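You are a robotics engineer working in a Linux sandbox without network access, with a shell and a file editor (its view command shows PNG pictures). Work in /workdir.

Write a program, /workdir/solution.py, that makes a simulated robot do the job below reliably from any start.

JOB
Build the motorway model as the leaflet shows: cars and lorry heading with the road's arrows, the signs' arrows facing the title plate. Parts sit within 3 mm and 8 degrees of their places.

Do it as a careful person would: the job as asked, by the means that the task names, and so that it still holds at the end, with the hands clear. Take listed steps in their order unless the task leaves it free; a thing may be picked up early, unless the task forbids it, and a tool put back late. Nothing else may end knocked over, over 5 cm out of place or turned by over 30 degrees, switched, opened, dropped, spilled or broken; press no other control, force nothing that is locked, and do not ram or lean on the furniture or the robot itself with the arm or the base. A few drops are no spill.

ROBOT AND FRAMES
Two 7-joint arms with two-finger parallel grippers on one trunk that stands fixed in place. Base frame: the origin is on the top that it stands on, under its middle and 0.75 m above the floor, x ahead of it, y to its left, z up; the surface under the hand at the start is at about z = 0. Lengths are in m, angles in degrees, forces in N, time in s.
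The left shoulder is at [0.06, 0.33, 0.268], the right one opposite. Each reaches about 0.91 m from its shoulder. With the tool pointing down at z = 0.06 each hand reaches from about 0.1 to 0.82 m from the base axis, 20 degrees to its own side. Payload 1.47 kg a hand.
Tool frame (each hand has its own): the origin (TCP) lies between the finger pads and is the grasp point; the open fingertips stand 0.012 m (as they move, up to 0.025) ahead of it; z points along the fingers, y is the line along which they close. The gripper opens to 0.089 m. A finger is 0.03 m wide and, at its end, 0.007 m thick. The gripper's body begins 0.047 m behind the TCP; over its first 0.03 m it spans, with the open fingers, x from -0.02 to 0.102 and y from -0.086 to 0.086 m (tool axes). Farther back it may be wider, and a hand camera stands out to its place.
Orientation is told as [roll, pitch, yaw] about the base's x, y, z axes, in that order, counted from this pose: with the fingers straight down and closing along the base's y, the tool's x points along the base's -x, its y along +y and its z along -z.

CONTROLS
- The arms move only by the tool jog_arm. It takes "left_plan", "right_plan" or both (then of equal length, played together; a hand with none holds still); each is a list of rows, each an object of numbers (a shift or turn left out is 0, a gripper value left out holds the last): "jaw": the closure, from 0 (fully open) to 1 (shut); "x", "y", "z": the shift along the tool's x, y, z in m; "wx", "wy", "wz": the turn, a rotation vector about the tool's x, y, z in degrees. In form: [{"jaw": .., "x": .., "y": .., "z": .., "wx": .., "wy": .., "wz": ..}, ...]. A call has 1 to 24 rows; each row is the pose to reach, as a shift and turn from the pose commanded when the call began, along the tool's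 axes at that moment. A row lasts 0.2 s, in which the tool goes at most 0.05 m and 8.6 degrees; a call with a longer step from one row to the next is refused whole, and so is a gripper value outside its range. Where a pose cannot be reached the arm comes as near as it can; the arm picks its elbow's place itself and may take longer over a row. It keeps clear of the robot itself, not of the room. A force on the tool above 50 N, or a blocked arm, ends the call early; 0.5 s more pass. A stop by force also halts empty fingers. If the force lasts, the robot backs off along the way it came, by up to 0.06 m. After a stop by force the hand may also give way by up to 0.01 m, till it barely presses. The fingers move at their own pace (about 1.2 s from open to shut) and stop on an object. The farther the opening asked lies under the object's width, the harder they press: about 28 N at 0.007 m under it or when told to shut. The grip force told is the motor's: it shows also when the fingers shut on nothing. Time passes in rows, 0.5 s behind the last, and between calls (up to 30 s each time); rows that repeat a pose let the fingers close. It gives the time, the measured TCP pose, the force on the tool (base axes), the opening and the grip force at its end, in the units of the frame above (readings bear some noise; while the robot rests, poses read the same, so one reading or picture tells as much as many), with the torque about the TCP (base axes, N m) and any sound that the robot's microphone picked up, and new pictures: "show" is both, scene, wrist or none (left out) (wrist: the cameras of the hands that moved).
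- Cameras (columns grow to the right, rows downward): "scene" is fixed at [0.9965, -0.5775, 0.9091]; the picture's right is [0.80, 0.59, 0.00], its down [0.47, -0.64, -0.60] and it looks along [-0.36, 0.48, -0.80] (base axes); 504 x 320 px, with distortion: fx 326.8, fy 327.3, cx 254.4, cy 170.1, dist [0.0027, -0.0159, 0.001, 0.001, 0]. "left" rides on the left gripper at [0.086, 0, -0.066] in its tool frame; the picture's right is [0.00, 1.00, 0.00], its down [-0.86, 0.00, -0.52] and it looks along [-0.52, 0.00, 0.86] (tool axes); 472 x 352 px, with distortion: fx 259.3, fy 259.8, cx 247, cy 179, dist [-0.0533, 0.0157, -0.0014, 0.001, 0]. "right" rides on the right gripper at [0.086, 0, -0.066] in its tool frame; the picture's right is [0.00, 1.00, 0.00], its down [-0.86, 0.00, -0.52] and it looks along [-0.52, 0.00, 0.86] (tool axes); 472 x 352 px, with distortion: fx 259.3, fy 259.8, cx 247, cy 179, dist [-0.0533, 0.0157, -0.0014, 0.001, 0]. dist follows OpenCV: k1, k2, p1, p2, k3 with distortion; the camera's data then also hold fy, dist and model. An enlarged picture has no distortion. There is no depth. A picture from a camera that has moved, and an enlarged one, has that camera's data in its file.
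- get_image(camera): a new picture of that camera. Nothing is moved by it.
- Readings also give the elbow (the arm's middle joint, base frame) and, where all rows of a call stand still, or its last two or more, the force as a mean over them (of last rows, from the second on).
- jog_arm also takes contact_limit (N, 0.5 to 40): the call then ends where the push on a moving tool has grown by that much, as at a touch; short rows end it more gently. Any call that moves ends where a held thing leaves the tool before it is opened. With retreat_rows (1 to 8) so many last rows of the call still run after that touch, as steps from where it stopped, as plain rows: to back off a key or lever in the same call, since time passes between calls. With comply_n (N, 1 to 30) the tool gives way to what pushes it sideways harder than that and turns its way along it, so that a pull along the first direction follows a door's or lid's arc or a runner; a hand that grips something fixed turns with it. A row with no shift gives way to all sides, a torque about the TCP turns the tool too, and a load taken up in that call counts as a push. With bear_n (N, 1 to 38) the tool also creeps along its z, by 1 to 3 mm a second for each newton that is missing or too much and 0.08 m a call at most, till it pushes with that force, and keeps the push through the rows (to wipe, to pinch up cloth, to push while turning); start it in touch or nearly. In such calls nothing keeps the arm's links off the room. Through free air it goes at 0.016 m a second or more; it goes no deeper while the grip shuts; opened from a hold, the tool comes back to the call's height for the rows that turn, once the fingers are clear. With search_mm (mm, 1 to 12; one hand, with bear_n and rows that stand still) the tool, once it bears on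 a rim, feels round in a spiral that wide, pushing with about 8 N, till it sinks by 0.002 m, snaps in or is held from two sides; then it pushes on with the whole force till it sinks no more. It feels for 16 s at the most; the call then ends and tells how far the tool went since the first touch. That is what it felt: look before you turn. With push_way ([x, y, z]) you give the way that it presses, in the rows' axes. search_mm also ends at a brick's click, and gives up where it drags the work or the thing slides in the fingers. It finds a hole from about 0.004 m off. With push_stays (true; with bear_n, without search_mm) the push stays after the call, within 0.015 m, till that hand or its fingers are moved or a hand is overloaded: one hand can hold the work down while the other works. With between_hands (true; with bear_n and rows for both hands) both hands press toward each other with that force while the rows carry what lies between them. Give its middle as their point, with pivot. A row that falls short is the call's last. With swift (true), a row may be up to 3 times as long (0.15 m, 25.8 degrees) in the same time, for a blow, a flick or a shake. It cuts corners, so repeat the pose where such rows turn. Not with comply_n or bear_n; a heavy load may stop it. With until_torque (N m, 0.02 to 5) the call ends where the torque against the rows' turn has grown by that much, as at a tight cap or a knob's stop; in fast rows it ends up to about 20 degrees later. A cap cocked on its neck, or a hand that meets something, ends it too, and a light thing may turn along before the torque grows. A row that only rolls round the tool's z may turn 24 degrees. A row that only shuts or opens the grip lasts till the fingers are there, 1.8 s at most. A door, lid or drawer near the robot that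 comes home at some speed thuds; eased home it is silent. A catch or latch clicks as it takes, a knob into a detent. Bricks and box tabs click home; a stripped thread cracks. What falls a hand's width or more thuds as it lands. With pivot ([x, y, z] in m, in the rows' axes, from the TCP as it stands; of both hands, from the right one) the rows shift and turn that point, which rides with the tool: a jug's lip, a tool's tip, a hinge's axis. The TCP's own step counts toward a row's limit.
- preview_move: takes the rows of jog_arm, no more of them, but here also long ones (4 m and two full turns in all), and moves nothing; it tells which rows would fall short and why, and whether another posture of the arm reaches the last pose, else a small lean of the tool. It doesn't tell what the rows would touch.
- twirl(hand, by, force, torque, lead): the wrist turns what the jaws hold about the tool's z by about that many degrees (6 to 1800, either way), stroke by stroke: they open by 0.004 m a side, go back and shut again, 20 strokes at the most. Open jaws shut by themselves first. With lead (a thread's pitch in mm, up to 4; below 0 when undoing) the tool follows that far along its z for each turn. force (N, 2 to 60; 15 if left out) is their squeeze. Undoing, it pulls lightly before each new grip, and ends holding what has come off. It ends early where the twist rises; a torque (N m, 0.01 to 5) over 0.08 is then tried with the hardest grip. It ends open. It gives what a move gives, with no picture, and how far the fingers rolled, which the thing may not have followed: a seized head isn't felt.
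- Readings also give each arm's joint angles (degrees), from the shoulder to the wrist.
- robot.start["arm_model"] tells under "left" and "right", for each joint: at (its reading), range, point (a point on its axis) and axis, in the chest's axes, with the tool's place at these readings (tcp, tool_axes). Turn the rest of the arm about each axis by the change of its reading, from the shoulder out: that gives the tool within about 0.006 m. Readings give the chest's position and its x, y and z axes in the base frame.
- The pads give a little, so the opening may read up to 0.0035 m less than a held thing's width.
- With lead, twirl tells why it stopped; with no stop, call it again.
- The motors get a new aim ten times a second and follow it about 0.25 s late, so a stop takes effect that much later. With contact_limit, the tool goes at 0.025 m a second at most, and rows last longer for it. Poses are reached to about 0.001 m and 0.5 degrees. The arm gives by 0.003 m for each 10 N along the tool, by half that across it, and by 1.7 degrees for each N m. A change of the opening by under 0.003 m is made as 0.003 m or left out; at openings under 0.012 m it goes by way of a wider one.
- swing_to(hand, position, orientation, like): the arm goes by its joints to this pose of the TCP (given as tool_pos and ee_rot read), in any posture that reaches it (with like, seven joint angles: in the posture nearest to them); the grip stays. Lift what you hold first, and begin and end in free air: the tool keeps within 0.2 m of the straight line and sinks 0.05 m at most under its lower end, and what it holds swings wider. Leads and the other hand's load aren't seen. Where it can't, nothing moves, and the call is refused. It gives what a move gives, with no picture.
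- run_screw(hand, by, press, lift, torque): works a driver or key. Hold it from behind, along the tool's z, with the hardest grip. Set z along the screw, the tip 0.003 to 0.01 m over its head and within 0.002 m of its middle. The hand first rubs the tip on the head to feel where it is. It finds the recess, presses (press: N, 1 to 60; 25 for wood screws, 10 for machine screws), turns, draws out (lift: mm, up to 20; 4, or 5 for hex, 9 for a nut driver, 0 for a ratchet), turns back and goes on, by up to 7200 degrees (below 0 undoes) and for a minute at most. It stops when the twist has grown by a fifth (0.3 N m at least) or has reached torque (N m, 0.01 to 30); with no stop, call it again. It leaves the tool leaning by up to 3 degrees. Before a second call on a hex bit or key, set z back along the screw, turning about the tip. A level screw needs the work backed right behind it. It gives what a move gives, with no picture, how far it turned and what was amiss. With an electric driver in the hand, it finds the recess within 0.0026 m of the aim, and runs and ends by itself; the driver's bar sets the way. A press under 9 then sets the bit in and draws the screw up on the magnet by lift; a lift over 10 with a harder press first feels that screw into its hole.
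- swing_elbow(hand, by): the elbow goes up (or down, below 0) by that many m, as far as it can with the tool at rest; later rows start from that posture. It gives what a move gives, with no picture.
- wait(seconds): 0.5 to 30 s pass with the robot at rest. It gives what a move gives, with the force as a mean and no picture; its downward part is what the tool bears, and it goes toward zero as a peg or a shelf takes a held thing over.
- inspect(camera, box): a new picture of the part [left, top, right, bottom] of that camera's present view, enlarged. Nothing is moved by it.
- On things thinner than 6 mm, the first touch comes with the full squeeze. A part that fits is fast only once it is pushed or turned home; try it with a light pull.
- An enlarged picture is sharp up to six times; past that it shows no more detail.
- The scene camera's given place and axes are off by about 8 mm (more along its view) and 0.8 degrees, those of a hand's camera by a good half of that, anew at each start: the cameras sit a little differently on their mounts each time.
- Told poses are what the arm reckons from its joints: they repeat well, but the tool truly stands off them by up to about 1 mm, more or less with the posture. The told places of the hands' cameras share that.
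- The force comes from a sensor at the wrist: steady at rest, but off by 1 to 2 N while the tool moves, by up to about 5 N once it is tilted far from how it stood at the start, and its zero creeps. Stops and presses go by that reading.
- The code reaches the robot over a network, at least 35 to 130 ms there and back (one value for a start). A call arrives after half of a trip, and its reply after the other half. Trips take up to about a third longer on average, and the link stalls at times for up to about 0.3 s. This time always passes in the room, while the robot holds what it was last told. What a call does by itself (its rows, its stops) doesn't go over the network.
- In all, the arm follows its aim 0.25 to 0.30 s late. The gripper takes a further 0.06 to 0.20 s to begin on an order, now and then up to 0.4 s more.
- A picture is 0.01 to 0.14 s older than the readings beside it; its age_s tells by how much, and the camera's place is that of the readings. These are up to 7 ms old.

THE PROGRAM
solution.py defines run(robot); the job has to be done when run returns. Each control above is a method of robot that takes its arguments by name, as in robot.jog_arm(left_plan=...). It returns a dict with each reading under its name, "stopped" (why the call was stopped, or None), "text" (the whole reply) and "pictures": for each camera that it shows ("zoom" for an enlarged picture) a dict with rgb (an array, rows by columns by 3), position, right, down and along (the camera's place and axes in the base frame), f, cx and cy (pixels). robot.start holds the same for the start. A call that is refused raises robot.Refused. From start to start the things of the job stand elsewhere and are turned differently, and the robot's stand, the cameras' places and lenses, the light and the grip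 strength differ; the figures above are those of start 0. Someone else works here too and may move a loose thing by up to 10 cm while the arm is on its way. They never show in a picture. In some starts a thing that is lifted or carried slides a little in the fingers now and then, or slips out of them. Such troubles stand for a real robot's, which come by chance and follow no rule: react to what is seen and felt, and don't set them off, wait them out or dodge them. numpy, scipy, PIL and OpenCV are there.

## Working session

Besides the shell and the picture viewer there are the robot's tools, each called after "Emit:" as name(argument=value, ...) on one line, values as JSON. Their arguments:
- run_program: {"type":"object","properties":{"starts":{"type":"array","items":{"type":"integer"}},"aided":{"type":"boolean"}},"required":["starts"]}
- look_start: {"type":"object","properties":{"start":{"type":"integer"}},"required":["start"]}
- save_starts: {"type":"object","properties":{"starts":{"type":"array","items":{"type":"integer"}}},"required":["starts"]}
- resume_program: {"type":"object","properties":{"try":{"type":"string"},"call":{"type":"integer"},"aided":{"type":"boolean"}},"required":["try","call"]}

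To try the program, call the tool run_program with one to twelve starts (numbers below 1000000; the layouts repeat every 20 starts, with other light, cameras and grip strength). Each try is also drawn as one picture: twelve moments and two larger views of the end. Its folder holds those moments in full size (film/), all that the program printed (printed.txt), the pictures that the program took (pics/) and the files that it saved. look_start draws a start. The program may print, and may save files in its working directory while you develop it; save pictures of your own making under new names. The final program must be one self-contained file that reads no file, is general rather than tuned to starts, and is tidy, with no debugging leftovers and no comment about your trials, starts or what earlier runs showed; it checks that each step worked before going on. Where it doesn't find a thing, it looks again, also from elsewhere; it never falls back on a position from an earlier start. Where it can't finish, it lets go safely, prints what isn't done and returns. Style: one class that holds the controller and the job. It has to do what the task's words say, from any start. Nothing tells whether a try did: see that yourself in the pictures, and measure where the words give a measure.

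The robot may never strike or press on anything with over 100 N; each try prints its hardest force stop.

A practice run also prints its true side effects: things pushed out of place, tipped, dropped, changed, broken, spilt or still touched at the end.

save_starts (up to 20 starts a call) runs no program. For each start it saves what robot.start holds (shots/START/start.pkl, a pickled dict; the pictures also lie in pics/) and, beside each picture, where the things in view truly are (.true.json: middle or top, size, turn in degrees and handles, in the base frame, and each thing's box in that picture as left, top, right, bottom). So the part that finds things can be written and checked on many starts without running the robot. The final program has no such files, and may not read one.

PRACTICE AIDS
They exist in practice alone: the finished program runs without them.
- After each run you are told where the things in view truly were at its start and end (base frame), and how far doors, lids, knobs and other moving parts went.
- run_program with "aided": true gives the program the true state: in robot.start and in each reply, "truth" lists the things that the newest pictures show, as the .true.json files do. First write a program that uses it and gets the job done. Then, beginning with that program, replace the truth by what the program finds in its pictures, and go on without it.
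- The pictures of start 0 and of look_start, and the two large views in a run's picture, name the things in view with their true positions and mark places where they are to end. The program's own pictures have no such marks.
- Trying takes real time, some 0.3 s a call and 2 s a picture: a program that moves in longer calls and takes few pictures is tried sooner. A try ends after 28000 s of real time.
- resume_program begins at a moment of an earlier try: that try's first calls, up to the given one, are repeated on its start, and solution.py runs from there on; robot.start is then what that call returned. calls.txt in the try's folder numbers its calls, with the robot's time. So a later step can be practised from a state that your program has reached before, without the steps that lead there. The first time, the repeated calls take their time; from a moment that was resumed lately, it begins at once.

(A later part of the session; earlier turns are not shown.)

```bash
cd /workdir; cat src/c_vision.py src/d_search.py
```

```text
# ---------------------------------------------------------------- pictures

DARK = 25.0  # added to the brightness that contrasts are measured against


def project(view, points):
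    """Pixels and depths of points given in the camera's axes."""
    depth = np.maximum(points[..., 2], 1e-3)
    return points[..., :2] / depth[..., None] * view.f + view.centre, depth


def in_picture(view, pixels, border=2):
    rows, columns = view.image.shape[:2]
    return ((pixels[..., 0] > border) & (pixels[..., 0] < columns - 1 - border)
            & (pixels[..., 1] > border) & (pixels[..., 1] < rows - 1 - border))


def hidden(planes, points, eye, margin):
    """Whether a solid, swollen by the margin, stands between the points and the eye."""
    near = points @ planes[:, :3].T + planes[:, 3] - margin
    far = planes[:, :3] @ eye + planes[:, 3] - margin
    crossing = near / np.where(np.abs(near - far) < 1e-12, 1e-12, near - far)
    enters = np.where(near > 0, np.where(far > 0, 2, crossing), 0).max(1)
    return enters < np.where((near <= 0) & (far > 0), crossing, 1).min(1)


def unblocked(points, eye, blockers):
    """Which points no blocker, a shape with its pose in the points' axes, hides."""
    clear = np.ones(len(points), bool)
    for shape, pose in blockers:
        back = inverse(pose)
        spots, source = carry(back, points), carry(back, eye[None])[0]
        miss = np.linalg.norm(np.cross(shape.middle - source, unit(spots - source)), axis=1)
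        near = np.flatnonzero(miss < np.linalg.norm(shape.size) / 2 + 2 * MM)
        for planes in shape.planes if len(near) else ():
            clear[near[hidden(planes, spots[near], source, 0.8 * MM)]] = False
    return clear


def facing_edges(shape, eye, index=slice(None)):
    """For one eye or many: which edge samples show, where they lie and which way is across them."""
    sight = unit(eye[..., None, :] - shape.points[index])
    one, two = (shape.one[index] * sight).sum(-1), (shape.two[index] * sight).sum(-1)
    rim = (one > 0) != (two > 0)
    across = unit(np.cross(shape.along[index], sight))
    across *= np.where((across * shape.out[index]).sum(-1) < 0, -1, 1)[..., None]
    bulge = np.where(rim[..., None], across, shape.out[index])
    shown = rim | shape.sharp[index] & (np.minimum(one, two) > 0.15)
    return shown, shape.points[index] + shape.rounding[index, None] * bulge, across


def visible(shape, pose, view, points, shown, owner=-1):
    """Which of the shown points lie in the view, hidden by no solid but their owner."""
    seen = inverse(view.pose) @ pose
    eye = inverse(seen)[:3, 3]
    pixels, depth = project(view, carry(seen, points))
    keep = shown & in_picture(view, pixels, 3) & (depth > 0.02)
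    for k, planes in enumerate(shape.planes):
        rest = keep & (owner != k)
        keep[rest] = ~hidden(planes, points[rest], eye, -0.25 * MM)
    blockers = [(other, inverse(pose) @ place) for other, place in view.blockers]
    keep[keep] = unblocked(points[keep], eye, blockers)
    return keep, pixels[keep], depth[keep]


def outline(shape, pose, view):
    """The edge samples that the view shows, with pixels, normals and how a step moves them."""
    seen = inverse(view.pose) @ pose
    shown, points, across = facing_edges(shape, inverse(seen)[:3, 3])
    keep, pixels, depth = visible(shape, pose, view, points, shown, shape.owner)
    across, points = across[keep], points[keep]
    tilt = (across @ seen[:3, :3].T)[:, :2]
    gain = view.f / depth / np.linalg.norm(tilt, axis=1)
    return Record(index=np.flatnonzero(keep), pixels=pixels, normals=unit(tilt), gain=gain,
                  slope=np.c_[across, np.cross(points, across)] * gain[:, None])


def contrast(view, line, brighter, reach):
    """How sharply the picture changes across each edge sample, pixel by pixel along its normal."""
    steps = np.arange(-reach - 3, reach + 4)
    along = line.normals[:, ::-1] * [-1, 1]
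    profile = 0
    for aside in (-1.5, 0, 1.5):
        spots = (line.pixels + aside * along)[:, None] + steps[:, None] * line.normals[:, None]
        profile = profile + cv2.remap(view.image, spots.astype(np.float32), None, cv2.INTER_LINEAR,
                                      borderMode=cv2.BORDER_REPLICATE)
    light = profile[..., 0]
    change = (profile[:, 2:-4] - profile[:, 4:-2]) / 2
    ridge = (light[:, 2:-4] + light[:, 3:-3] + light[:, 4:-2]) / 6 - (light[:, :-6] + light[:, 6:]) / 4
    kind = brighter[:, None]
    strength = np.where(kind == 0, np.linalg.norm(change, axis=2),
                        np.sign(kind) * np.where(np.abs(kind) == RIDGE, ridge, change[..., 0]))
    return np.maximum(strength, 0) / (light.mean(1, keepdims=True) + 3 * DARK)


def match(view, line, brighter, spread):
    """Each sample's distance to the likeliest edge within about the spread (pixels), and that
    edge's worth from 0 to 1."""
    reach = int(2.5 * spread) + 2
    strength = contrast(view, line, brighter, reach)
    before, here, after = strength[:, :-2], strength[:, 1:-1], strength[:, 2:]
    peak = (here >= before) & (here > after)
    place = np.arange(1 - reach, reach) + np.clip(
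        0.5 * (after - before) / np.maximum(2 * here - before - after, 1e-6), -0.5, 0.5)
    worth = peak * here ** 2 / (here ** 2 + view.faint ** 2)
    rank = worth * (here + 1e-6) ** 0.3 * np.exp(-0.5 * (place / spread) ** 2)
    best = np.arange(len(rank)), rank.argmax(1)
    return place[best], worth[best]


def fit(shape, pose, views, guess, weights, spreads=(3, 2, 1, 0.5, 0.3)):
    """Moves a pose till the shape's edges lie on those in the views.

    The guess holds the pose with its weights; the spreads (mm) tell how far off the edges are
    sought in each round."""
    result = Record(pose=pose, weights=np.zeros((6, 6)), support=0.0, count=0)
    for spread in spreads:
        slopes, gaps, worths, scales = [], [], [], []
        for view in views:
            line = outline(shape, result.pose, view)
            if len(line.index):
                scale = max(spread * MM * np.median(line.gain), 0.9)
                gap, worth = match(view, line, shape.brighter[line.index], scale)
                slopes.append(line.slope), gaps.append(gap), worths.append(worth)
                scales.append(np.full(len(gap), scale))
        if not slopes:
            break
        slope, gap, worth, scale = map(np.concatenate, (slopes, gaps, worths, scales))
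        pull, step = offset(result.pose, guess), np.zeros(6)
        for narrowing in (1.0, 0.8, 0.6, 0.6):
            weight = worth / (1 + ((gap - slope @ step) / (narrowing * scale)) ** 2) ** 2 / scale ** 2
            result.weights = slope.T @ (slope * weight[:, None]) / 2
            step = np.linalg.solve(result.weights + weights, slope.T @ (weight * gap) / 2 + weights @ pull)
        result.pose, result.count = nudged(result.pose, step), len(gap)
        result.support = np.mean(worth * np.exp(-0.5 * ((gap - slope @ step) / scale) ** 2))
    return result


def camera_pose(picture):
    axes = np.array([picture["right"], picture["down"], picture["along"]]).T
    return frame(picture["position"], Rotation.from_matrix(axes).as_matrix())


def develop(picture):
    """A view without distortion, as brightness and two colour differences."""
    rgb, f, centre = picture["rgb"], picture["f"], np.array([picture["cx"], picture["cy"]])
    if "dist" in picture:
        lens = np.array([[f, 0, centre[0]], [0, picture["fy"], centre[1]], [0, 0, 1]])
        ideal = np.array([[f, 0, centre[0]], [0, f, centre[1]], [0, 0, 1]])
        rgb = cv2.undistort(rgb, lens, np.array(picture["dist"], float), None, ideal)
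    smooth = cv2.GaussianBlur(rgb.astype(np.float32), (0, 0), 0.7)
    image = smooth @ np.float32([[0.3, 1, 0.5], [0.5, -1, 0.5], [0.2, 0, -1]])
    change = np.linalg.norm(image[:, 2:] - image[:, :-2], axis=2) / 2
    grain = np.median(change / (image[:, 1:-1, 0] + DARK))
    return Record(rgb=smooth, image=image, f=f, centre=centre, faint=max(2 * grain, 0.008), maps={},
                  told=camera_pose(picture), pose=camera_pose(picture), blockers=[], clear=None)


# ---------------------------------------------------------------- searching

# Each paint looks like some mix of two colours, give or take a spread in hue.
PAINTS = {
    "grey": ((105, 119, 127), (125, 126, 122), 0.08), "white": ((125, 141, 149), (150, 151, 146), 0.08),
    "dark": ((33, 38, 45), (42, 42, 42), 0.12), "road": ((50, 58, 66), (70, 73, 74), 0.08),
    "grass": ((42, 75, 36), (68, 85, 62), 0.1), "green": ((40, 85, 36), (58, 80, 52), 0.11),
    "red": ((150, 32, 30), (95, 55, 55), 0.14), "yellow": ((170, 140, 25), (135, 120, 60), 0.12),
    "blue": ((22, 55, 140), (60, 100, 140), 0.14), "teal": ((8, 85, 58), (45, 90, 78), 0.13),
    "orange": ((165, 88, 15), (150, 105, 50), 0.13), "brown": ((52, 44, 38), (46, 44, 42), 0.09),
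    "mat": ((76, 71, 60), (160, 122, 80), 0.06),
}
BINS = 8  # directions of edges


def hue(rgb):
    logs = np.log(np.asarray(rgb, np.float32) + 8)
    return logs[..., ::2] - logs[..., 1:2]


def swell(image, radius):
    size = 2 * int(radius) + 1
    return cv2.dilate(image, cv2.getStructuringElement(cv2.MORPH_ELLIPSE, (size, size)))


def paint_map(view, paint):
    """How well each pixel agrees with a paint, from 0 to 1."""
    if paint not in view.maps:
        first, second, spread = PAINTS[paint]
        away, way = hue(view.rgb) - hue(first), hue(second) - hue(first)
        away -= np.clip(away @ way / (way @ way), 0, 1)[..., None] * way
        misfit = (away ** 2).sum(-1) / spread ** 2
        lighter = np.log((view.rgb.sum(-1) + 24) / (sum(first) + 24))
        misfit += (np.maximum(lighter - 0.7, 0) / 0.5) ** 2 * (paint in ("dark", "brown"))
        misfit += (np.maximum(-lighter - 0.8, 0) / 0.3) ** 2
        view.maps[paint] = np.exp(-misfit / 2).astype(np.float32)
    return view.maps[paint]


def edge_maps(view, radius):
    """For each direction, how clear an edge runs that way within the radius of each pixel."""
    if radius not in view.maps:
        dx, dy = (cv2.Sobel(view.image, -1, *order, ksize=1) / 2 for order in ((1, 0), (0, 1)))
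        double = (dx * dx - dy * dy).sum(-1) + 2j * (dx * dy).sum(-1)
        strength = np.sqrt(np.abs(double)) / (view.image[..., 0] + DARK)
        angle = np.angle(double) / 2
        grid = np.stack(np.meshgrid(*map(np.arange, strength.shape[::-1])), -1).astype(np.float32)
        normal = np.stack([np.cos(angle), np.sin(angle)], -1).astype(np.float32)
        worth = strength ** 2 / (strength ** 2 + (2 * view.faint) ** 2)
        for side in (1, -1):
            worth *= strength >= cv2.remap(strength, grid + side * normal, None, cv2.INTER_LINEAR)
        maps = np.array([swell((worth * np.maximum(np.cos(2 * (angle - k * np.pi / BINS)), 0) ** 2)
                               .astype(np.float32), radius) for k in range(BINS)])
        maps = np.array([cv2.GaussianBlur(m, (0, 0), 0.4 * radius) for m in maps])
        maps -= 0.5 * cv2.GaussianBlur(maps.mean(0), (0, 0), 3.0 * radius)
        view.maps[radius] = maps.astype(np.float16)
    return view.maps[radius]


def direction_bins(normals):
    return np.round(np.arctan2(normals[..., 1], normals[..., 0]) * BINS / np.pi).astype(int) % BINS


def sample(image, pixels):
    rows, columns = image.shape[-2:]
    return image[..., np.clip(pixels[..., 1] + 0.5, 0, rows - 1).astype(int),
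                 np.clip(pixels[..., 0] + 0.5, 0, columns - 1).astype(int)]


def sees(view, points, border=6):
    """Which points near the table the view shows past what blocks it."""
    if view.clear is None:
        rows, columns = view.image.shape[:2]
        pixels = np.stack(np.meshgrid(np.arange(0, columns, 4), np.arange(0, rows, 4)), -1)
        rays = np.insert((pixels - view.centre) / view.f, 2, 1, -1) @ view.pose[:3, :3].T
        eye = view.pose[:3, 3]
        ground = eye + rays * (eye[2] - 0.025) / np.maximum(-rays[..., 2:], 0.1)
        view.clear = unblocked(ground.reshape(-1, 3), eye, view.blockers).reshape(pixels.shape[:2])
    pixels, depth = project(view, carry(inverse(view.pose), points))
    return in_picture(view, pixels, border) & sample(view.clear, pixels / 4), pixels, depth


def appraise(shape, pose, views):
    """How well the edges and colours in the views bear out a pose, and how much of it they show."""
    edges, colours, share = [], [], 0.0
    for view in views:
        line = outline(shape, pose, view)
        sight = unit((inverse(pose) @ view.pose)[:3, 3] - shape.skin)
        front = (shape.normals * sight).sum(1) > 0.25
        keep, pixels, _ = visible(shape, pose, view, shape.skin, front)
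        if len(line.index) and keep.any():
            radius = int(np.clip(0.7 * MM * np.median(line.gain), 1, 3))
            found = sample(edge_maps(view, radius), line.pixels)
            edges.append(found[direction_bins(line.normals), np.arange(len(line.index))])
            colours += [sample(paint_map(view, paint), pixels[shape.paint[keep] == paint])
                        for paint in np.unique(shape.paint[keep])]
            share += keep.sum() / front.sum()
    if not edges:
        return Record(edges=0.0, colours=0.0, share=0.0, score=0.0)
    edges, colours = np.concatenate(edges).mean(dtype=float), np.concatenate(colours).mean(dtype=float)
    return Record(edges=edges, colours=colours, share=share, score=max(edges, 0) * np.sqrt(colours))


def match_tile(shape, poses, spots, view, step):
    """Scores the poses, moved to each of some spots that lie close together, in one view."""
    seen = inverse(view.pose) @ frame(spots.mean(0)) @ poses
    eyes = inverse(seen)[:, :3, 3]
    known, pixels, depth = sees(view, np.r_[spots, spots.mean(0)[None]] + middle_of(shape, poses[0]))
    radius = max(int(round(0.7 * step * view.f / depth[-1])), 1)
    rows, columns = view.image.shape[:2]

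    def mean(maps, layers, points, shown):
        shown[:, 0] = True
        pose, index = np.nonzero(shown)
        at = np.round(project(view, carry(seen, points))[0][pose, index]).astype(np.int32)
        moved = np.round(pixels[:-1] - pixels[-1]).astype(np.int32)
        u, v = (at[:, 0] + moved[:, :1]).clip(0, columns - 1), (at[:, 1] + moved[:, 1:]).clip(0, rows - 1)
        values = maps.take((layers[pose, index].astype(np.int32) * rows + v) * columns + u)
        counts = shown.sum(1)
        return np.add.reduceat(values, np.cumsum(counts) - counts, 1, np.float32) / counts

    shown, points, across = facing_edges(shape, eyes, slice(None, None, len(shape.points) // 200 + 1))
    edges = mean(edge_maps(view, radius), direction_bins(across @ seen[:, :3, :3].swapaxes(1, 2)),
                 points, shown)
    some = slice(None, None, len(shape.skin) // 80 + 1)
    paints, layers = np.unique(shape.paint[some], return_inverse=True)
    shown = (shape.normals[some] * unit(eyes[:, None] - shape.skin[some])).sum(-1) > 0.25
    colours = mean(np.array([paint_map(view, paint) for paint in paints]),
                   np.broadcast_to(layers, shown.shape), shape.skin[some], shown)
    return known[:-1, None] * np.maximum(edges, 0) * np.sqrt(colours), known[:-1]


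def sift(shape, rest, spots, views, step):
    """The spots where the views show the shape's main colour, and edges near by."""
    paints, counts = np.unique(shape.paint, return_counts=True)
    votes, looks = np.zeros(len(spots)), np.zeros(len(spots))
    for view in views:
        known, pixels, depth = sees(view, spots + middle_of(shape, rest))
        if known.any():
            scale = view.f / np.median(depth[known])
            painted = swell(paint_map(view, paints[counts.argmax()]), 1.3 * step * scale + 1)
            width = 2 * int((0.5 * np.median(shape.size) + step) * scale) + 1
            lively = cv2.dilate(edge_maps(view, 1).astype(np.float32).max(0), np.ones((width, width)))
            votes += known * sample((painted > 0.4) & (lively > 0.45), pixels)
            looks += known
    return spots[votes > 0.6 * looks]


def propose(shape, rest, sweep, spots, views, step):
    """Likely poses with their scores: the shape at rest on one of the spots, which are a step
    apart, and turned by up to the sweep (degrees)."""
    radius = np.linalg.norm(carry(rest, shape.corners)[:, :2], axis=1).max()
    count = int(np.ceil(np.radians(sweep) * radius / (1.5 * step))) + 1
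    poses = turn("z", np.arange(count) * sweep / count) @ rest
    tiles = np.unique(np.floor(spots[:, :2] / (9 * step)), axis=0, return_inverse=True)[1].ravel()
    known, _, depths = map(np.array, zip(*[sees(view, spots + middle_of(shape, rest)) for view in views]))
    detail = known * np.array([[view.f] for view in views]) / depths
    found = []
    for tile in (tiles == k for k in np.unique(tiles)):
        results = [match_tile(shape, poses, spots[tile], views[k], step)
                   for k in np.argsort(-detail[:, tile].sum(1))[:2] if known[k, tile].any()]
        if results:
            scores = sum(r[0] for r in results) / (sum(r[1] for r in results)[:, None] + 0.3)
            spot, pose = np.unravel_index(scores.argmax(), scores.shape)
            found.append((scores.max(), frame(spots[tile][spot]) @ poses[pose]))
    return found


def best_fit(shape, guesses, views, millimetres, degrees, spreads, parent=np.eye(4)):
    """The best of the fits from some guesses, with its score. The guesses may be off by so much
    along and about the parent's axes; the first is preferred a little."""
    results = []
    for guess in guesses:
        weights = trust(millimetres, degrees, inverse(parent) @ guess)
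        found = fit(shape, guess, views, guess, weights, spreads)
        verdict = appraise(shape, found.pose, views)
        found.score, found.share = verdict.score, verdict.share
        results.append(found)
    return max(results, key=lambda found: found.score + 0.02 * (found is results[0]))


def seek(thing, sweep, spots, views, step):
    """The best fit of a large thing that rests on one of the spots, in views that may be some
    millimetres off."""
    proposals = sorted(propose(thing.shape, thing.rest, sweep, spots, views, step), key=lambda p: -p[0])
    guesses = [pose for _, pose in proposals[:8]] or [frame(spots.mean(0)) @ thing.rest]
    return best_fit(thing.shape, guesses, views, (15, 15, 8), (0.7, 0.7, 5),
                    step / MM * np.array([1.2, 0.9, 0.6, 0.4, 0.3]))


def levelled(thing, pose):
    """The nearest pose in which a thing rests as it should."""
    upright = pose @ inverse(thing.rest)
    return shift(*upright[:2, 3]) @ turn("z", heading(upright)) @ thing.rest


def overlap(one, pose, other, other_pose):
    """The share of one shape's skin that lies in or on another shape."""
    points = carry(inverse(other_pose) @ pose, one.skin[::3])
    return np.any([inside(planes, points, 1.5 * MM) for planes in other.planes], axis=0).mean()


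def mark_contrast(kind, pose, views):
    """How unevenly bright the line of a kind's mark is; None where no view shows it well."""
    start, end = kind.mark.corners
    across = np.cross(unit(end - start), kind.mark.normal) * MM
    points = np.concatenate([np.linspace(start, end, 45) + k * across for k in (-1.5, 0, 1.5)])
    best, contrast = 0.6, None
    for view in views:
        sight = (inverse(pose) @ view.pose)[:3, 3] - points.mean(0)
        facing = unit(sight) @ kind.mark.normal
        detail = facing * view.f * MM / np.linalg.norm(sight)
        keep, pixels, _ = visible(kind.shape, pose, view, points, np.ones(len(points), bool))
        if facing > 0.4 and detail > best and keep.all():
            light = sample(view.image[..., 0], pixels).reshape(3, -1).mean(0)
            light = np.convolve(light, np.array([1, 2, 3, 3, 2, 1]) / 12, "valid")
            uneven = light - np.linspace(light[:3].mean(), light[-3:].mean(), len(light))
            best, contrast = detail, np.ptp(uneven) / (light.mean() + DARK)
    return contrast
```

```bash
cd /workdir; cat src/e_arms.py
```

```text
# ---------------------------------------------------------------- arms and grippers

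FULL_OPENING = 0.089
PLAY = 0.011  # how much wider than a part the fingers open
STAND_OFF = 0.085  # how far ahead of the tool a part is when it is looked at before a grip
CAMERA = np.array([0.086, 0.0, -0.066])
WRIST = (0.247, 0.076)  # how far the wrist's axis lies behind the tool's origin, and aside
ARM_LENGTH = 0.643
DOWN = turn("y", 180)
# Boxes round the gripper's body, the wrist and the camera (mm, tool axes, the half with y > 0).
BODY = [((-27, 0, -100), (27, 54, -47)), ((-40, 0, -165), (40, 55, -100)),
        ((-46, 0, -290), (46, 46, -165)), ((-62, 0, -127), (-34, 20, -83)),
        ((70, 0, -106), (114, 20, -63)), ((27, 0, -135), (90, 10, -90))]


def arm_model(start, name):
    """An arm at the start. Its camera is told to sit at the mount; the lens is the pose of the
    true camera in the told one's axes."""
    model = start["arm_model"][name]
    chest = frame(start["chest position"], np.transpose(start["chest axes"]))
    tool = chest @ frame(model["tcp"], Rotation.from_matrix(np.transpose(model["tool_axes"])).as_matrix())
    return Record(name=name, zero=np.radians(model["at"]), limits=np.radians(model["range"]).T,
                  points=carry(chest, np.array(model["point"])),
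                  axes=unit(np.array(model["axis"]) @ chest[:3, :3].T), tool=tool,
                  mount=inverse(tool) @ camera_pose(start["pictures"][name]), lens=np.eye(4),
                  load=None, parked=False, failures=[])


def forward(arm, joints):
    """For rows of joint angles: the tool's pose, and a point and the axis of each joint."""
    turns = ((joints - arm.zero)[..., None] * arm.axes).reshape(-1, 3)
    turns = Rotation.from_rotvec(turns).as_matrix().reshape(-1, 7, 3, 3)
    axes, place = np.tile(np.eye(3), (len(joints), 1, 1)), np.zeros(3)
    points, directions = [], []
    for k in range(7):
        points.append(axes @ arm.points[k] + place), directions.append(axes @ arm.axes[k])
        axes = axes @ turns[:, k]
        place = points[-1] - axes @ arm.points[k]
    return frame(place, axes) @ arm.tool, np.stack(points, 1), np.stack(directions, 1)


def reach(arm, tools, near=None):
    """Joint angles for tool poses, elbow up, and the strain of each posture (infinite where
    the pose is out of reach). The search sets out from the joints near, if they are given."""
    if near is None:
        x, y = (tools[:, :3, 3] - 0.2 * tools[:, :3, 2] - arm.points[0]).T[:2]
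        joints = np.tile([0, 0.3, 0, 1.5, 0, 1.2, 0], (len(tools), 1))
        joints[:, 0] = np.arctan2(y, x) * arm.axes[0, 2]
        roll = inverse(forward(arm, joints)[0]) @ tools
        joints[:, 6] = (np.arctan2(roll[:, 1, 0] - roll[:, 0, 1], roll[:, 0, 0] + roll[:, 1, 1])
                        * (arm.axes[6] @ arm.tool[:3, 2]))
    else:
        joints = np.array(np.broadcast_to(near, (len(tools), 7)))
    for _ in range(12):
        now, points, axes = forward(arm, joints)
        error = np.c_[tools[:, :3, 3] - now[:, :3, 3],
                      0.15 * np.cross(now[:, :3, :3], tools[:, :3, :3], axis=1).sum(2)]
        slopes = np.concatenate([np.cross(axes, now[:, None, :3, 3] - points), 0.3 * axes], 2)
        slopes[:, 2] = 0
        square = slopes.swapaxes(1, 2) @ slopes
        step = (slopes @ np.linalg.solve(square + 1e-4 * np.eye(6), error[..., None]))[..., 0]
        joints += step / np.maximum(np.abs(step).max(1, keepdims=True) / 0.5, 1)
        joints[:, 3] = np.maximum(joints[:, 3], np.radians(30))
    if near is None:
        joints = (joints + np.pi) % (2 * np.pi) - np.pi
    spare = np.minimum(joints - arm.limits[0], arm.limits[1] - joints).min(1)
    agility = np.sqrt(np.abs(np.linalg.eigvalsh(square)[:, 0]))
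    strain = 0.5 * shortfall(spare / np.radians(20)) + 0.3 * shortfall(agility / 0.06)
    return joints, np.where((np.linalg.norm(error, axis=1) < MM) & (spare > 0), strain, np.inf)


def links(arm, joints):
    """Points along the middle of the upper arm and the forearm."""
    points = forward(arm, joints)[1]
    return np.concatenate([np.linspace(points[:, 1], points[:, 2], 9, axis=1)[:, 2:],
                           np.linspace(points[:, 3], points[:, 4], 9, axis=1)], 1)


def shortfall(share):
    """The cost of having only this share of the room that is wished."""
    return (1 / np.clip(share, 0.05, 1) - 1) ** 2


def fingertip(opening):
    """How far the fingertips stand ahead of the tool's origin."""
    return np.sqrt(0.055 ** 2 - (opening / 2 - 0.009) ** 2) - 0.0297


def finger_boxes(opening):
    """Boxes round one finger, from its pad back to its knuckle."""
    half, tip = opening / 2 / MM, fingertip(opening) / MM
    knuckle = 38 + 55 * np.sin(np.arcsin((half - 9) / 55) + 0.54)
    return np.array([((-16, half, tip - 41), (16, half + 7, tip)),
                     ((-9, half, tip - 41), (9, half + 13, tip - 9)),
                     ((-15, half, tip - 75), (15, half + 18, tip - 39)),
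                     ((-8, half, tip - 75), (8, half + 33, tip - 46)),
                     ((-8, half, -90), (8, knuckle, tip - 57))]) * MM


def gripper(shut, opened=0.0, drawn_back=0.0):
    """Boxes round the half of the gripper with y > 0, as it opens and then draws back."""
    one, two = finger_boxes(shut), finger_boxes(max(opened, shut))
    fingers = np.stack([np.minimum(one, two)[:, 0], np.maximum(one, two)[:, 1]], 1)
    boxes = np.concatenate([fingers, np.array(BODY) * MM])
    boxes[:, 0, 2] -= drawn_back
    return boxes


def lattice(boxes):
    """Points on the gripper's boxes and on their mirror images."""
    points = np.concatenate([
        list(product(*[np.linspace(a, b, 2 + int((b - a) / step)) for a, b in box.T]))
        for box, step in zip(boxes, [0.02] + [0.06] * len(boxes))])
    return np.concatenate([points, points * [1, -1, 1]])


def gripper_gap(points, boxes):
    """The distance of points, in tool axes, from the gripper."""
    return box_gap(np.where([False, True, False], np.abs(points), points), boxes)


@lru_cache(None)
def fingers(millimetres):
    """The shape of both fingers at this opening, as far as they block the camera."""
    return build([block("dark", x, sorted(side * y), z) for side in (1, -1)
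                  for x, y, z in finger_boxes(millimetres * MM).swapaxes(1, 2) / MM], (), 10, 20)


def grips_of(kind):
    """For each pair of faces of a kind of part: its width, how far the fingers open for it, the
    tool's poses in the part's axes and the cost of each."""
    if kind.grips is None:
        kind.grips = []
        for hold in kind.holds:
            width = hold[1] * MM
            opened = max(width + PLAY, 0.016)
            poses, costs = map(np.concatenate, zip(*[
                grips_at(kind.shape, hold, opened, tilt, flip)
                for tilt, flip in product(range(-180, 180, 15), (0, 180))]))
            kind.grips += [Record(width=width, opened=opened, poses=turned @ poses, costs=costs)
                           for turned in kind.turns[:(kind.folds + 1) // 2]]
    return kind.grips


def grips_at(shape, hold, opened, tilt, flip):
    """Grips from one direction; they cost more as the pads get less of the faces, or get them
    off balance."""
    name, width, one, two, extra = hold
    axis = "xyz".index(name)
    face = np.array(list(product(*[np.linspace(a, b, 2 + int((b - a) / 2.5)) for a, b in (one, two)])))
    face = np.insert(face, axis, width / 2 if name == "z" else 0, 1)
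    across = {"x": turn("z", 90), "y": np.eye(4), "z": turn("x", 90)}[name]
    axes = (across @ turn("y", 180 + tilt) @ turn("z", flip))[:3, :3]
    x, _, z = ((face - face.mean(0)) @ axes).T
    steps = int((x.max() + 10) / 6)
    aside, depth = np.array(list(product(
        np.arange(-steps, steps + 1) * 6.0,
        np.arange(z.min() + 2.5, z.max() + 13, max(1.5, z.max() / 6))))).T
    bite = np.minimum(15 - np.abs(x - aside[:, None]), depth[:, None] - z)
    touch = (bite > 0) & (depth[:, None] - z < 40)
    count = np.maximum(touch.sum(1), 1)
    most = len(face) * min(1, 30 / (one[1] - one[0])) * min(1, 40 / (two[1] - two[0]))
    lever = np.linalg.norm(touch @ face[:, :2] / count[:, None], axis=1)
    cost = (extra + 1.2 * np.maximum(1 - count / most, 0) + (lever / 20) ** 2
            + (3.5 / np.maximum((bite * touch).max(1), 0.1)) ** 2
            + 0.3 * ((touch @ x / count - aside) / 15) ** 2 + 0.004 * np.abs(depth))
    places = (face.mean(0) + np.outer(aside, axes[:, 0]) + np.outer(depth, axes[:, 2])) * MM
    cheap = cost < extra + 4
    poses = frame(places[cheap] - fingertip(width * MM) * axes[:, 2], axes)
    cloud = carry(inverse(poses), shape.cloud[::len(shape.cloud) // 300 + 1])
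    free = ((gripper_gap(cloud - 2 * MM * UP, gripper((width + 2) * MM, opened)).min(1) > 0)
            & (gripper_gap(cloud, gripper(opened, opened, STAND_OFF)).min(1) > 2 * MM))
    return poses[free], cost[cheap][free]


def rough_cost(arm, shape, poses, grips, easy_tilt):
    """A first cost of each grip on a part at each of some poses: the tool's tilt, and infinite
    where the fingers would be in the floor or the wrist too far from the shoulder."""
    upward = np.einsum("pi,gij->pgj", poses[:, 2], grips.poses)
    tilt = np.degrees(np.arccos(np.clip(-upward[..., 2], -1, 1)))
    lowest = (upward[..., 3] + fingertip(grips.width) * upward[..., 2]
              - 0.016 * np.abs(upward[..., 0]) - grips.opened / 2 * np.abs(upward[..., 1]))
    floor = carry(poses, shape.corners)[..., 2].min(1, keepdims=True)
    span = (carry(inverse(poses), arm.points[:1])
            - grips.poses[:, :3, 3] + WRIST[0] * grips.poses[:, :3, 2])
    along = (span * grips.poses[:, :3, 2]).sum(-1)
    across = np.sqrt(np.maximum((span ** 2).sum(-1) - along ** 2, 0)) - WRIST[1]
    possible = (tilt < 75) & (lowest > floor + 0.7 * MM) & (np.hypot(along, across) < ARM_LENGTH)
    return np.where(possible, (tilt / easy_tilt) ** 2, np.inf)


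def viewpoints(targets, distance, slants, step=15):
    """Tool poses from which the camera has one of the targets in the middle of its picture."""
    sights = turn("z", np.arange(0, 360, step))[:, None] @ DOWN @ turn("y", 28 - np.array(slants))
    middle = shift(*CAMERA) @ turn("y", -28) @ shift(z=distance)
    poses = frame(np.reshape(targets, (-1, 1, 3))) @ sights.reshape(-1, 4, 4) @ frame(-middle[:3, 3])
    return poses.reshape(-1, 4, 4)


def in_survey_view(points):
    """Whether points, in the camera's axes, lie well within a survey picture and clear of the
    open fingers."""
    x, y = np.moveaxis(points[..., :2] / np.maximum(points[..., 2:], MM), -1, 0)
    return (np.abs(x) < 0.6) & (np.abs(y) < 0.44) & ((y < 0.1) | (np.abs(x) < 0.35 + y / 3))


def in_steps(start, poses, length=0.04, degrees=8):
    """The way from a pose through some others, in steps short enough for a row."""
    steps = []
    for pose in poses:
        distance, angle = apart(start, pose)
        count = int(max(distance / length, angle / degrees)) + 1
        steps += list(nudged(start, np.outer(np.arange(1, count + 1) / count, offset(start, pose))))
        start = pose
    return np.array(steps)
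```

```bash
cd /workdir; sed -n 1,400p src/f_builder.py
```

```text
# ---------------------------------------------------------------- the job

MAT_TOP, BASE_TOP = 0.006, 0.022
OVER_PARTS, OVER_ALL = 0.11, 0.31  # heights that clear any loose part, and anything on the bench
FOUND, CERTAIN = 0.36, 0.47  # scores at which a fit is believed, and believed without a search
SEARCH_STEP = 0.004
SEARCH_REACH = (0.12, 0.3, 2.0, 2.0)  # how far from its last place a lost part is sought, in turn
TRIES = 12  # moves that one place may take
PRESS = 25.0
LEAFLET_BULK = np.array([[(-0.212, 0.0, -0.15), (0.212, 0.304, 0.0)]])  # the board and its stand
OPEN_BENCH = np.array([[(-0.2, -0.48, -1.0), (0.42, 0.48, 1.0)]])  # round the mat, in its axes


class Builder:
    """The two arms, what is known about the bench, and the job.

    A step that goes wrong raises InterruptedError and is planned afresh from what is then seen;
    RuntimeError ends the job."""

    def __init__(self, robot):
        self.robot = robot
        self.arms = [arm_model(robot.start, name) for name in HANDS]
        self.read(robot.start)
        kinds = kit()
        self.places = [Record(name=name, pose=shift(x * MM, y * MM, z * MM) @ turn("z", angle),
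                              part=None, tries=0) for step in STEPS for name, x, y, z, angle in step]
        self.parts = [Record(name=place.name, kind=kinds[place.name], shape=kinds[place.name].shape,
                             pose=None, last=None, place=None, sure=False, since=0, searches=2,
                             stagings=0) for place in self.places]
        self.base = Record(shape=model_base([]), rest=shift(z=BASE_TOP), pose=None,
                           pegged=model_base(base_pegs()), pegs=build(base_pegs()))
        self.mat = Record(shape=work_mat(), rest=shift(z=MAT_TOP), pose=None)
        self.leaflet = Record(shape=leaflet(), pose=None)
        self.leaflet.rest = turn("z", 90) @ resting(self.leaflet.shape, turn("x", 60))
        self.covariance = np.kron(np.eye(3), doubt(6, 0.6))  # of the base and the two lenses
        self.views, self.pictures = [], 0
        self.lowest = OVER_ALL

    def run(self):
        try:
            self.get_bearings()
            while place := self.next_place():
                place.tries += 1
                if place.tries > TRIES:
                    raise RuntimeError(f"the {place.name} does not get to its place")
                self.attempt(self.work_on, place)
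        except RuntimeError as trouble:
            print("Giving up:", trouble)
        self.finish()

    def attempt(self, step, *arguments):
        try:
            step(*arguments)
            return True
        except (InterruptedError, self.robot.Refused) as trouble:
            print("Setback:", trouble)
            return False

    def insist(self, step, *arguments):
        if not any(self.attempt(step, *arguments) for _ in range(4)):
            raise RuntimeError(f"cannot {step.__name__.replace('_', ' ')}")

    def next_place(self):
        """The first empty place; the finished model is looked over before there is none."""
        if all(place.part for place in self.places):
            self.insist(self.look_model_over)
        return next((place for place in self.places if not place.part), None)

    def work_on(self, place):
        """One move towards filling a place."""
        if not self.holder():
            self.find_missing(place)
            for part in self.loose():
                if part.name == place.name and not part.sure:
                    self.identify(part)
        move = self.plan(place)
        if not move.arm:
            if self.holder():
                self.put_aside(self.holder())
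            raise InterruptedError(f"no way to bring a {place.name}")
        if not move.arm.load:
            self.pick(move)
        self.deliver(move)

    def finish(self):
        """Lets go of what is held, clears the hands and tells what is not done."""
        if self.holder():
            self.attempt(self.put_aside, self.holder())
        for arm in self.arms:
            self.attempt(self.park, arm)
        empty = [place.name for place in self.places if not place.part]
        print("Not in place: " + ", ".join(empty) if empty else "The model is built.")

    # ------------------------------------------------------------ what is known

    def holder(self):
        return next((arm for arm in self.arms if arm.load), None)

    def standing(self, but=None):
        return [part for part in self.parts if part.pose is not None and part is not but]

    def loose(self):
        return [part for part in self.standing() if not part.place]

    def missing(self):
        return [part for part in self.parts
                if part.pose is None and all(arm.load is not part for arm in self.arms)]

    def take_off_map(self, part):
        """Notes that a part is no longer where it stood."""
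        if part.place:
            part.place.part, part.place = None, None
        part.last, part.pose, part.searches = part.pose, None, 0

    def set_base(self, pose):
        """Notes where the base is, and so the parts on it."""
        for part in self.standing():
            if part.place:
                part.pose = pose @ inverse(self.base.pose) @ part.pose
        self.base.pose = pose

    def floor(self, points):
        """The height of the base, the mat or the bench under each point."""
        height = np.zeros(points.shape[:-1])
        for thing in (self.mat, self.base):
            over = np.abs(carry(inverse(thing.pose), points)[..., :2]) < thing.shape.size[:2] / 2
            height[over.all(-1)] = thing.rest[2, 3]
        return height

    # ------------------------------------------------------------ moving

    def read(self, reply):
        for arm in self.arms:
            reading = {key[len(arm.name) + 1:]: value for key, value in reply.items()
                       if key.startswith(arm.name)}
            turned = Rotation.from_euler("xyz", reading["ee_rot"], degrees=True).as_matrix()
            arm.pose = frame(reading["tool_pos"], turned) @ DOWN
            arm.joints, arm.opening = np.radians(reading["joint angles"]), reading["grip_width"]
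            arm.force = np.array(reading["ft_force"])
        return reply["stopped"]

    def play(self, arm, rows, **options):
        return self.read(self.robot.jog_arm(**{arm.name + "_plan": rows}, **options))

    def jog(self, arm, poses, **options):
        """Leads the tool through some poses; tells why it was stopped, if it was."""
        steps = in_steps(arm.pose, poses)
        for first in range(0, len(steps), 23):
            rows = offset(arm.pose, steps[first:first + 23]) * np.repeat([1, 180 / np.pi], 3)
            stopped = self.play(arm, [dict(zip(("x", "y", "z", "wx", "wy", "wz"), row))
                                      for row in rows.tolist()], **options)
            if stopped:
                return stopped
        return None

    def swing(self, arm, way):
        """Follows rows of joint angles; tells why it was stopped, if it was."""
        tools = forward(arm, way)[0]
        turned = Rotation.from_matrix((tools[-1] @ DOWN)[:3, :3]).as_euler("xyz", degrees=True)
        try:
            return self.read(self.robot.swing_to(
                hand=arm.name, position=tools[-1, :3, 3].tolist(), orientation=turned.tolist(),
                like=np.degrees(way[-1]).tolist()))
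        except self.robot.Refused:
            return self.jog(arm, tools)

    def open_to(self, arm, opening):
        if abs(arm.opening - opening) > 3 * MM:
            self.play(arm, [{"jaw": float(np.clip(1 - opening / FULL_OPENING, 0, 1))}])

    def room(self, arm, tools, joints, boxes, wish, but=None):
        """The share of the wished distance from all things that the arm keeps at each pose. The
        load counts unless it is the part to leave out."""
        points = carry(tools, lattice(boxes))
        load = arm.load and arm.load is not but and carry(tools @ arm.held, arm.load.shape.cloud[::4])
        solid_points = points if isinstance(load, (bool, type(None))) else np.concatenate([points, load], 1)
        gaps = [box_gap(carry(inverse(thing.pose), solid_points), thing.shape.box)
                for thing in (self.mat, self.base)]
        share = np.min(gaps + [solid_points[..., 2]], axis=(0, 2)) / (wish - 5 * MM)
        if self.leaflet.pose is not None:
            back = inverse(self.leaflet.pose)
            gap = np.minimum(box_gap(carry(back, solid_points), LEAFLET_BULK).min(1),
                             box_gap(carry(back, links(arm, joints)), LEAFLET_BULK).min(1) - 0.045)
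            share = np.minimum(share, gap / (wish + 0.02))
        things = [(part.shape, part.pose) for part in self.standing(but)]
        for shape, pose in things + [(self.base.pegs, self.base.pose)]:
            seen = inverse(tools) @ pose
            near = gripper_gap(middle_of(shape, seen), boxes) < np.linalg.norm(shape.size) / 2 + wish
            if near.any():
                gap = gripper_gap(carry(seen[near], shape.cloud), boxes).min(1)
                share[near] = np.minimum(share[near], gap / wish)
            if solid_points is not points:
                share = np.minimum(share, box_gap(carry(inverse(pose), load), shape.box).min(1) / wish)
        return share

    def straying(self, tools, boxes):
        """How far the gripper gets from the mat while it is low, to where other things may stand."""
        points = carry(tools, lattice(boxes[5:])[::3])
        beyond = box_gap(carry(inverse(self.mat.pose), points), OPEN_BENCH)
        return np.minimum(beyond, np.maximum(OVER_ALL - points[..., 2], 0)).max(1)

    def hardship(self, arm, tools, boxes, wish, but=None, back=0.0):
        """The cost of each tool pose, infinite if it cannot be taken or drawn back from so far,
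        and its joint angles."""
        joints, cost = reach(arm, tools)
        if back:
            drawn, strain = reach(arm, tools @ shift(z=-back), joints)
            cost += 0.5 * strain + np.abs(drawn - joints)[:, 4] ** 2 * 8
        for failed in arm.failures:
            distance, angle = apart(failed, tools)
            cost += 4 * np.exp(-(distance / 0.12) ** 2 - (angle / 25) ** 2)
        fine = np.flatnonzero(np.isfinite(cost))
        if len(fine):
            share = self.room(arm, tools[fine], joints[fine], boxes, wish, but)
            cost[fine] += (np.where(share > 0.25, shortfall(share), np.inf)
                           + (self.straying(tools[fine], boxes) / 0.06) ** 2)
        return cost, joints

    def ascent(self, arm, pose, joints, level):
        """The best way from a pose up to where all that the arm carries is above a level: straight
        up, or bending in towards the shoulder."""
        boxes = gripper(arm.opening)
        points = np.concatenate([lattice(boxes)] + [carry(arm.held, arm.load.shape.corners)
                                                    for _ in [0] if arm.load])
        rise = max(level - carry(pose, points)[:, 2].min(), 0)
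        inward = unit((arm.points[0] - pose[:3, 3]) * [1, 1, 0])
        done = np.linspace(0, 1, 3 + int(rise / 0.03))[1:, None]
        best = Record(cost=np.inf)
        for pull in (0, 0.06, 0.14, 0.24):
            if best.cost > 6 * pull:
                tools = frame(rise * UP * done * (2 - done) + pull * inward * done ** 2) @ pose
                way, strain = reach(arm, tools, joints)
                share = self.room(arm, tools, way, boxes, 0.01)
                cost = (6 * pull + strain.max() ** 0.5 + shortfall(share).mean()
                        + 2 * np.abs(way - joints)[:, 4].max() ** 2)
                if cost < best.cost:
                    best = Record(cost=cost, tools=tools[:len(tools) * (rise + pull > 0.004)], joints=way[-1])
        return best

    def route(self, arm, goal):
        """The lowest good way to a pose: an ascent, a swing of the joints and a descent."""
        joints, boxes = reach(arm, goal[None])[0][0], gripper(arm.opening)
        allowed = self.straying(np.array([arm.pose, goal]), boxes).max() + 0.02
        best = Record(cost=np.inf)
        for level in np.arange(self.lowest, 0.42, 0.055):
            if best.cost > 8 * level:
                up, down = self.ascent(arm, arm.pose, arm.joints, level), self.ascent(arm, goal, joints, level)
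                if up.cost + down.cost < best.cost:
                    way = np.linspace(up.joints, down.joints,
                                      3 + int(np.abs(up.joints - down.joints).max() / 0.1))
                    tools = forward(arm, way)[0]
                    share = self.room(arm, tools, way, boxes, 0.03).min()
                    cost = (8 * level + up.cost + down.cost + 5 * shortfall(share)
                            + (max(self.straying(tools, boxes).max() - allowed, 0) / 0.02) ** 2)
                    if cost < best.cost and share > 0.4:
                        best = Record(cost=cost, up=up.tools, way=way, down=down.tools)
        return best

    def travel(self, arm, goal):
        """Takes the tool to a pose, clear of everything and with the other arm out of the way."""
        for other in self.arms:
            if other is not arm:
                self.park(other)
        arm.parked = False
        self.move_to(arm, goal)

    def move_to(self, arm, goal):
        route = self.route(arm, goal)
        stopped = "no free way"
        if np.isfinite(route.cost):
            stopped = self.jog(arm, route.up) if len(route.up) else None
            if not stopped and len(route.up) and np.abs(arm.joints - route.way[0]).max() > 0.3:
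                return self.move_to(arm, goal)
            for way in np.array_split(route.way, 1 + int(np.ptp(route.way[:, 0]) / 1.3)):
                stopped = stopped or self.swing(arm, way)
            if len(route.down):
                stopped = stopped or self.jog(arm, [*route.down[-2::-1], goal])
        distance, angle = apart(arm.pose, goal)
        if stopped or distance > 0.008 or angle > 4:
            if arm.load:
                self.check_load(arm, self.picture(arm))
            arm.failures.append(goal)
            raise InterruptedError(f"the {arm.name} arm did not get there: {stopped or 'it fell short'}")

    def park(self, arm):
        if not arm.parked:
            place = arm.points[0] + (0.2, 0.22 * np.sign(arm.points[0, 1]), 0.16)
            tools = frame(place) @ turn("z", np.arange(0, 360, 15)) @ DOWN
            self.move_to(arm, tools[self.effort(arm, tools).argmin()])
            arm.parked = True

    def effort(self, arm, tools):
        """The cost of going to each of some poses in free air."""
        cost, joints = self.hardship(arm, tools, gripper(arm.opening), 0.03)
        cost[tools[:, 2, 3] < self.lowest + 0.02] = np.inf
        return cost + 0.2 * np.abs(joints - arm.joints).max(1) + arm.parked

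    # ------------------------------------------------------------ looking

    def picture(self, arm, zoom=1.0):
        """A view from the hand's camera, once the arm is at rest."""
        self.read(self.robot.wait(seconds=0.5))
        middle = np.array(self.robot.start["pictures"][arm.name]["rgb"].shape[1::-1]) / 2
        box = np.r_[middle - middle / zoom, middle + middle / zoom].tolist()
        reply = (self.robot.inspect(camera=arm.name, box=box) if zoom > 1 else
                 self.robot.get_image(camera=arm.name))
        view = develop(reply["pictures"]["zoom" if zoom > 1 else arm.name])
        view.pose, view.arm, view.number = view.told @ arm.lens, arm, self.pictures
        arm.pose = view.told @ inverse(arm.mount)
        view.blockers = [(fingers(round(arm.opening / MM)), arm.pose)]
        if arm.load:
            view.blockers.append((arm.load.shape, arm.pose @ arm.held))
        for older in self.views:
            older.maps.clear()
        self.views, self.pictures = self.views[-35:] + [view], self.pictures + 1
        return view

    def staged(self, view, but=None):
        """The view with all that is known to stand in it, but one thing."""
        things = [thing for thing in (self.leaflet, *self.standing())
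                  if thing is not but and thing.pose is not None]
        blockers = view.blockers + [(thing.shape, thing.pose) for thing in things]
        return Record(**{**vars(view), "blockers": blockers, "clear": None})

    def look(self, arms, tools, costs, zoom):
        """A view from the cheapest of some tool poses."""
        cheap = np.argsort(costs)[:400]
        totals = np.array([costs[cheap] + self.effort(arm, tools[cheap]) for arm in arms])
        if not np.isfinite(totals.min()):
            raise InterruptedError("no place to look from")
        which, best = np.unravel_index(totals.argmin(), totals.shape)
        self.travel(arms[which], tools[cheap[best]])
        return self.picture(arms[which], zoom)

    def get_bearings(self):
        """Finds the base, the mat and the leaflet, and how the cameras sit on the hands."""
        self.insist(self.scan_scene)
        self.insist(self.find_leaflet)
        for arm in sorted(self.arms, key=lambda arm: np.linalg.norm(arm.points[0] - self.base.pose[:3, 3])):
            for _ in range(4):
                self.insist(self.sight_base, arm)
        found = best_fit(self.leaflet.shape, [self.leaflet.pose], self.views, (10, 10, 2), (0.2, 0.2, 3), (6, 4, 2))
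        self.leaflet.pose = levelled(self.leaflet, found.pose)

    def scan_scene(self):
        """Rough places of the base and the mat from the scene camera."""
        picture = (self.robot.get_image(camera="scene") if self.pictures else self.robot.start)["pictures"]
        views, self.pictures = [develop(picture["scene"])], self.pictures + 1
        found = seek(self.base, 180, grid((0.52, 0, 0), (0.25, 0.6), 0.008), views, 0.008)
        if found.score < 0.25:
            raise InterruptedError("the scene camera does not show the base")
        self.base.pose = levelled(self.base, found.pose)
        middle = self.base.pose[:3, 3] * [1, 1, 0]
        found = seek(self.mat, 180, grid(middle, 0.15, 0.012), views, 0.012)
        self.mat.pose = levelled(self.mat, found.pose)
        if self.mat.pose[0, 0] < 0:
            self.mat.pose = self.mat.pose @ turn("z", 180)

    def find_leaflet(self):
        """Looks from high up for the leaflet, which stands behind the mat and faces it."""
        behind = (self.mat.pose @ shift(x=-0.3))[:3, 3] * [1, 1, 0]
        tools = viewpoints(behind + 0.13 * UP, 0.42, (20, 30, 40))
        view = self.look(self.arms, tools, 3 * tools[:, 0, 0] ** 3 * -1 + self.likeness(tools), 1.0)
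        facing = Record(shape=self.leaflet.shape,
                        rest=turn("z", heading(self.mat.pose) - 30) @ self.leaflet.rest)
        found = seek(facing, 60, grid(behind, (0.12, 0.25), 0.01), [view], 0.01)
        if found.score < 0.25:
            raise InterruptedError("the leaflet is not to be seen")
        self.leaflet.pose, self.lowest = levelled(self.leaflet, found.pose), OVER_PARTS

    def likeness(self, tools):
        """A cost for seeing much the same as in the last few views."""
        cost = np.zeros(len(tools))
        for view in self.views[-3:]:
            distance, angle = apart(view.told @ inverse(view.arm.mount), tools)
            cost += 3 * np.maximum(1 - angle / 110, 0) * (distance < 0.4)
        return cost

    def sight_base(self, arm):
        """Finds the base in a new view, and learns from it how the camera sits."""
        if not arm.load:
            self.open_to(arm, FULL_OPENING)
        middle = self.base.pose[:3, 3]
        tools = np.concatenate([viewpoints(middle, distance, (0, 15, 30, 45)) for distance in (0.28, 0.38)])
        costs = self.likeness(tools) + 10 * np.linalg.norm(tools[:, :3, 3] - middle, axis=1)
        view = self.look([arm], tools, costs, 1.0)
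        views = [self.staged(view)]
        rough = seek(self.base, 180, grid(middle * [1, 1, 0], 0.13, 0.007), views, 0.007)
        fits = [best_fit(self.base.pegged, [rough.pose @ turn("z", angle)], views, 5, 1, (3, 2, 1, 0.5, 0.4))
                for angle in (0, 180)]
        found = max(fits, key=lambda found: appraise(self.base.pegs, found.pose, views).edges)
        if found.support < 0.35:
            raise InterruptedError("the base is not to be seen")
        self.calibrate(view, found)

    def calibrate(self, view, found):
        """Updates the poses of the base and the lenses by a sighting, as a Kalman filter does."""
        lever = adjoint(inverse(found.pose) @ view.pose)
```

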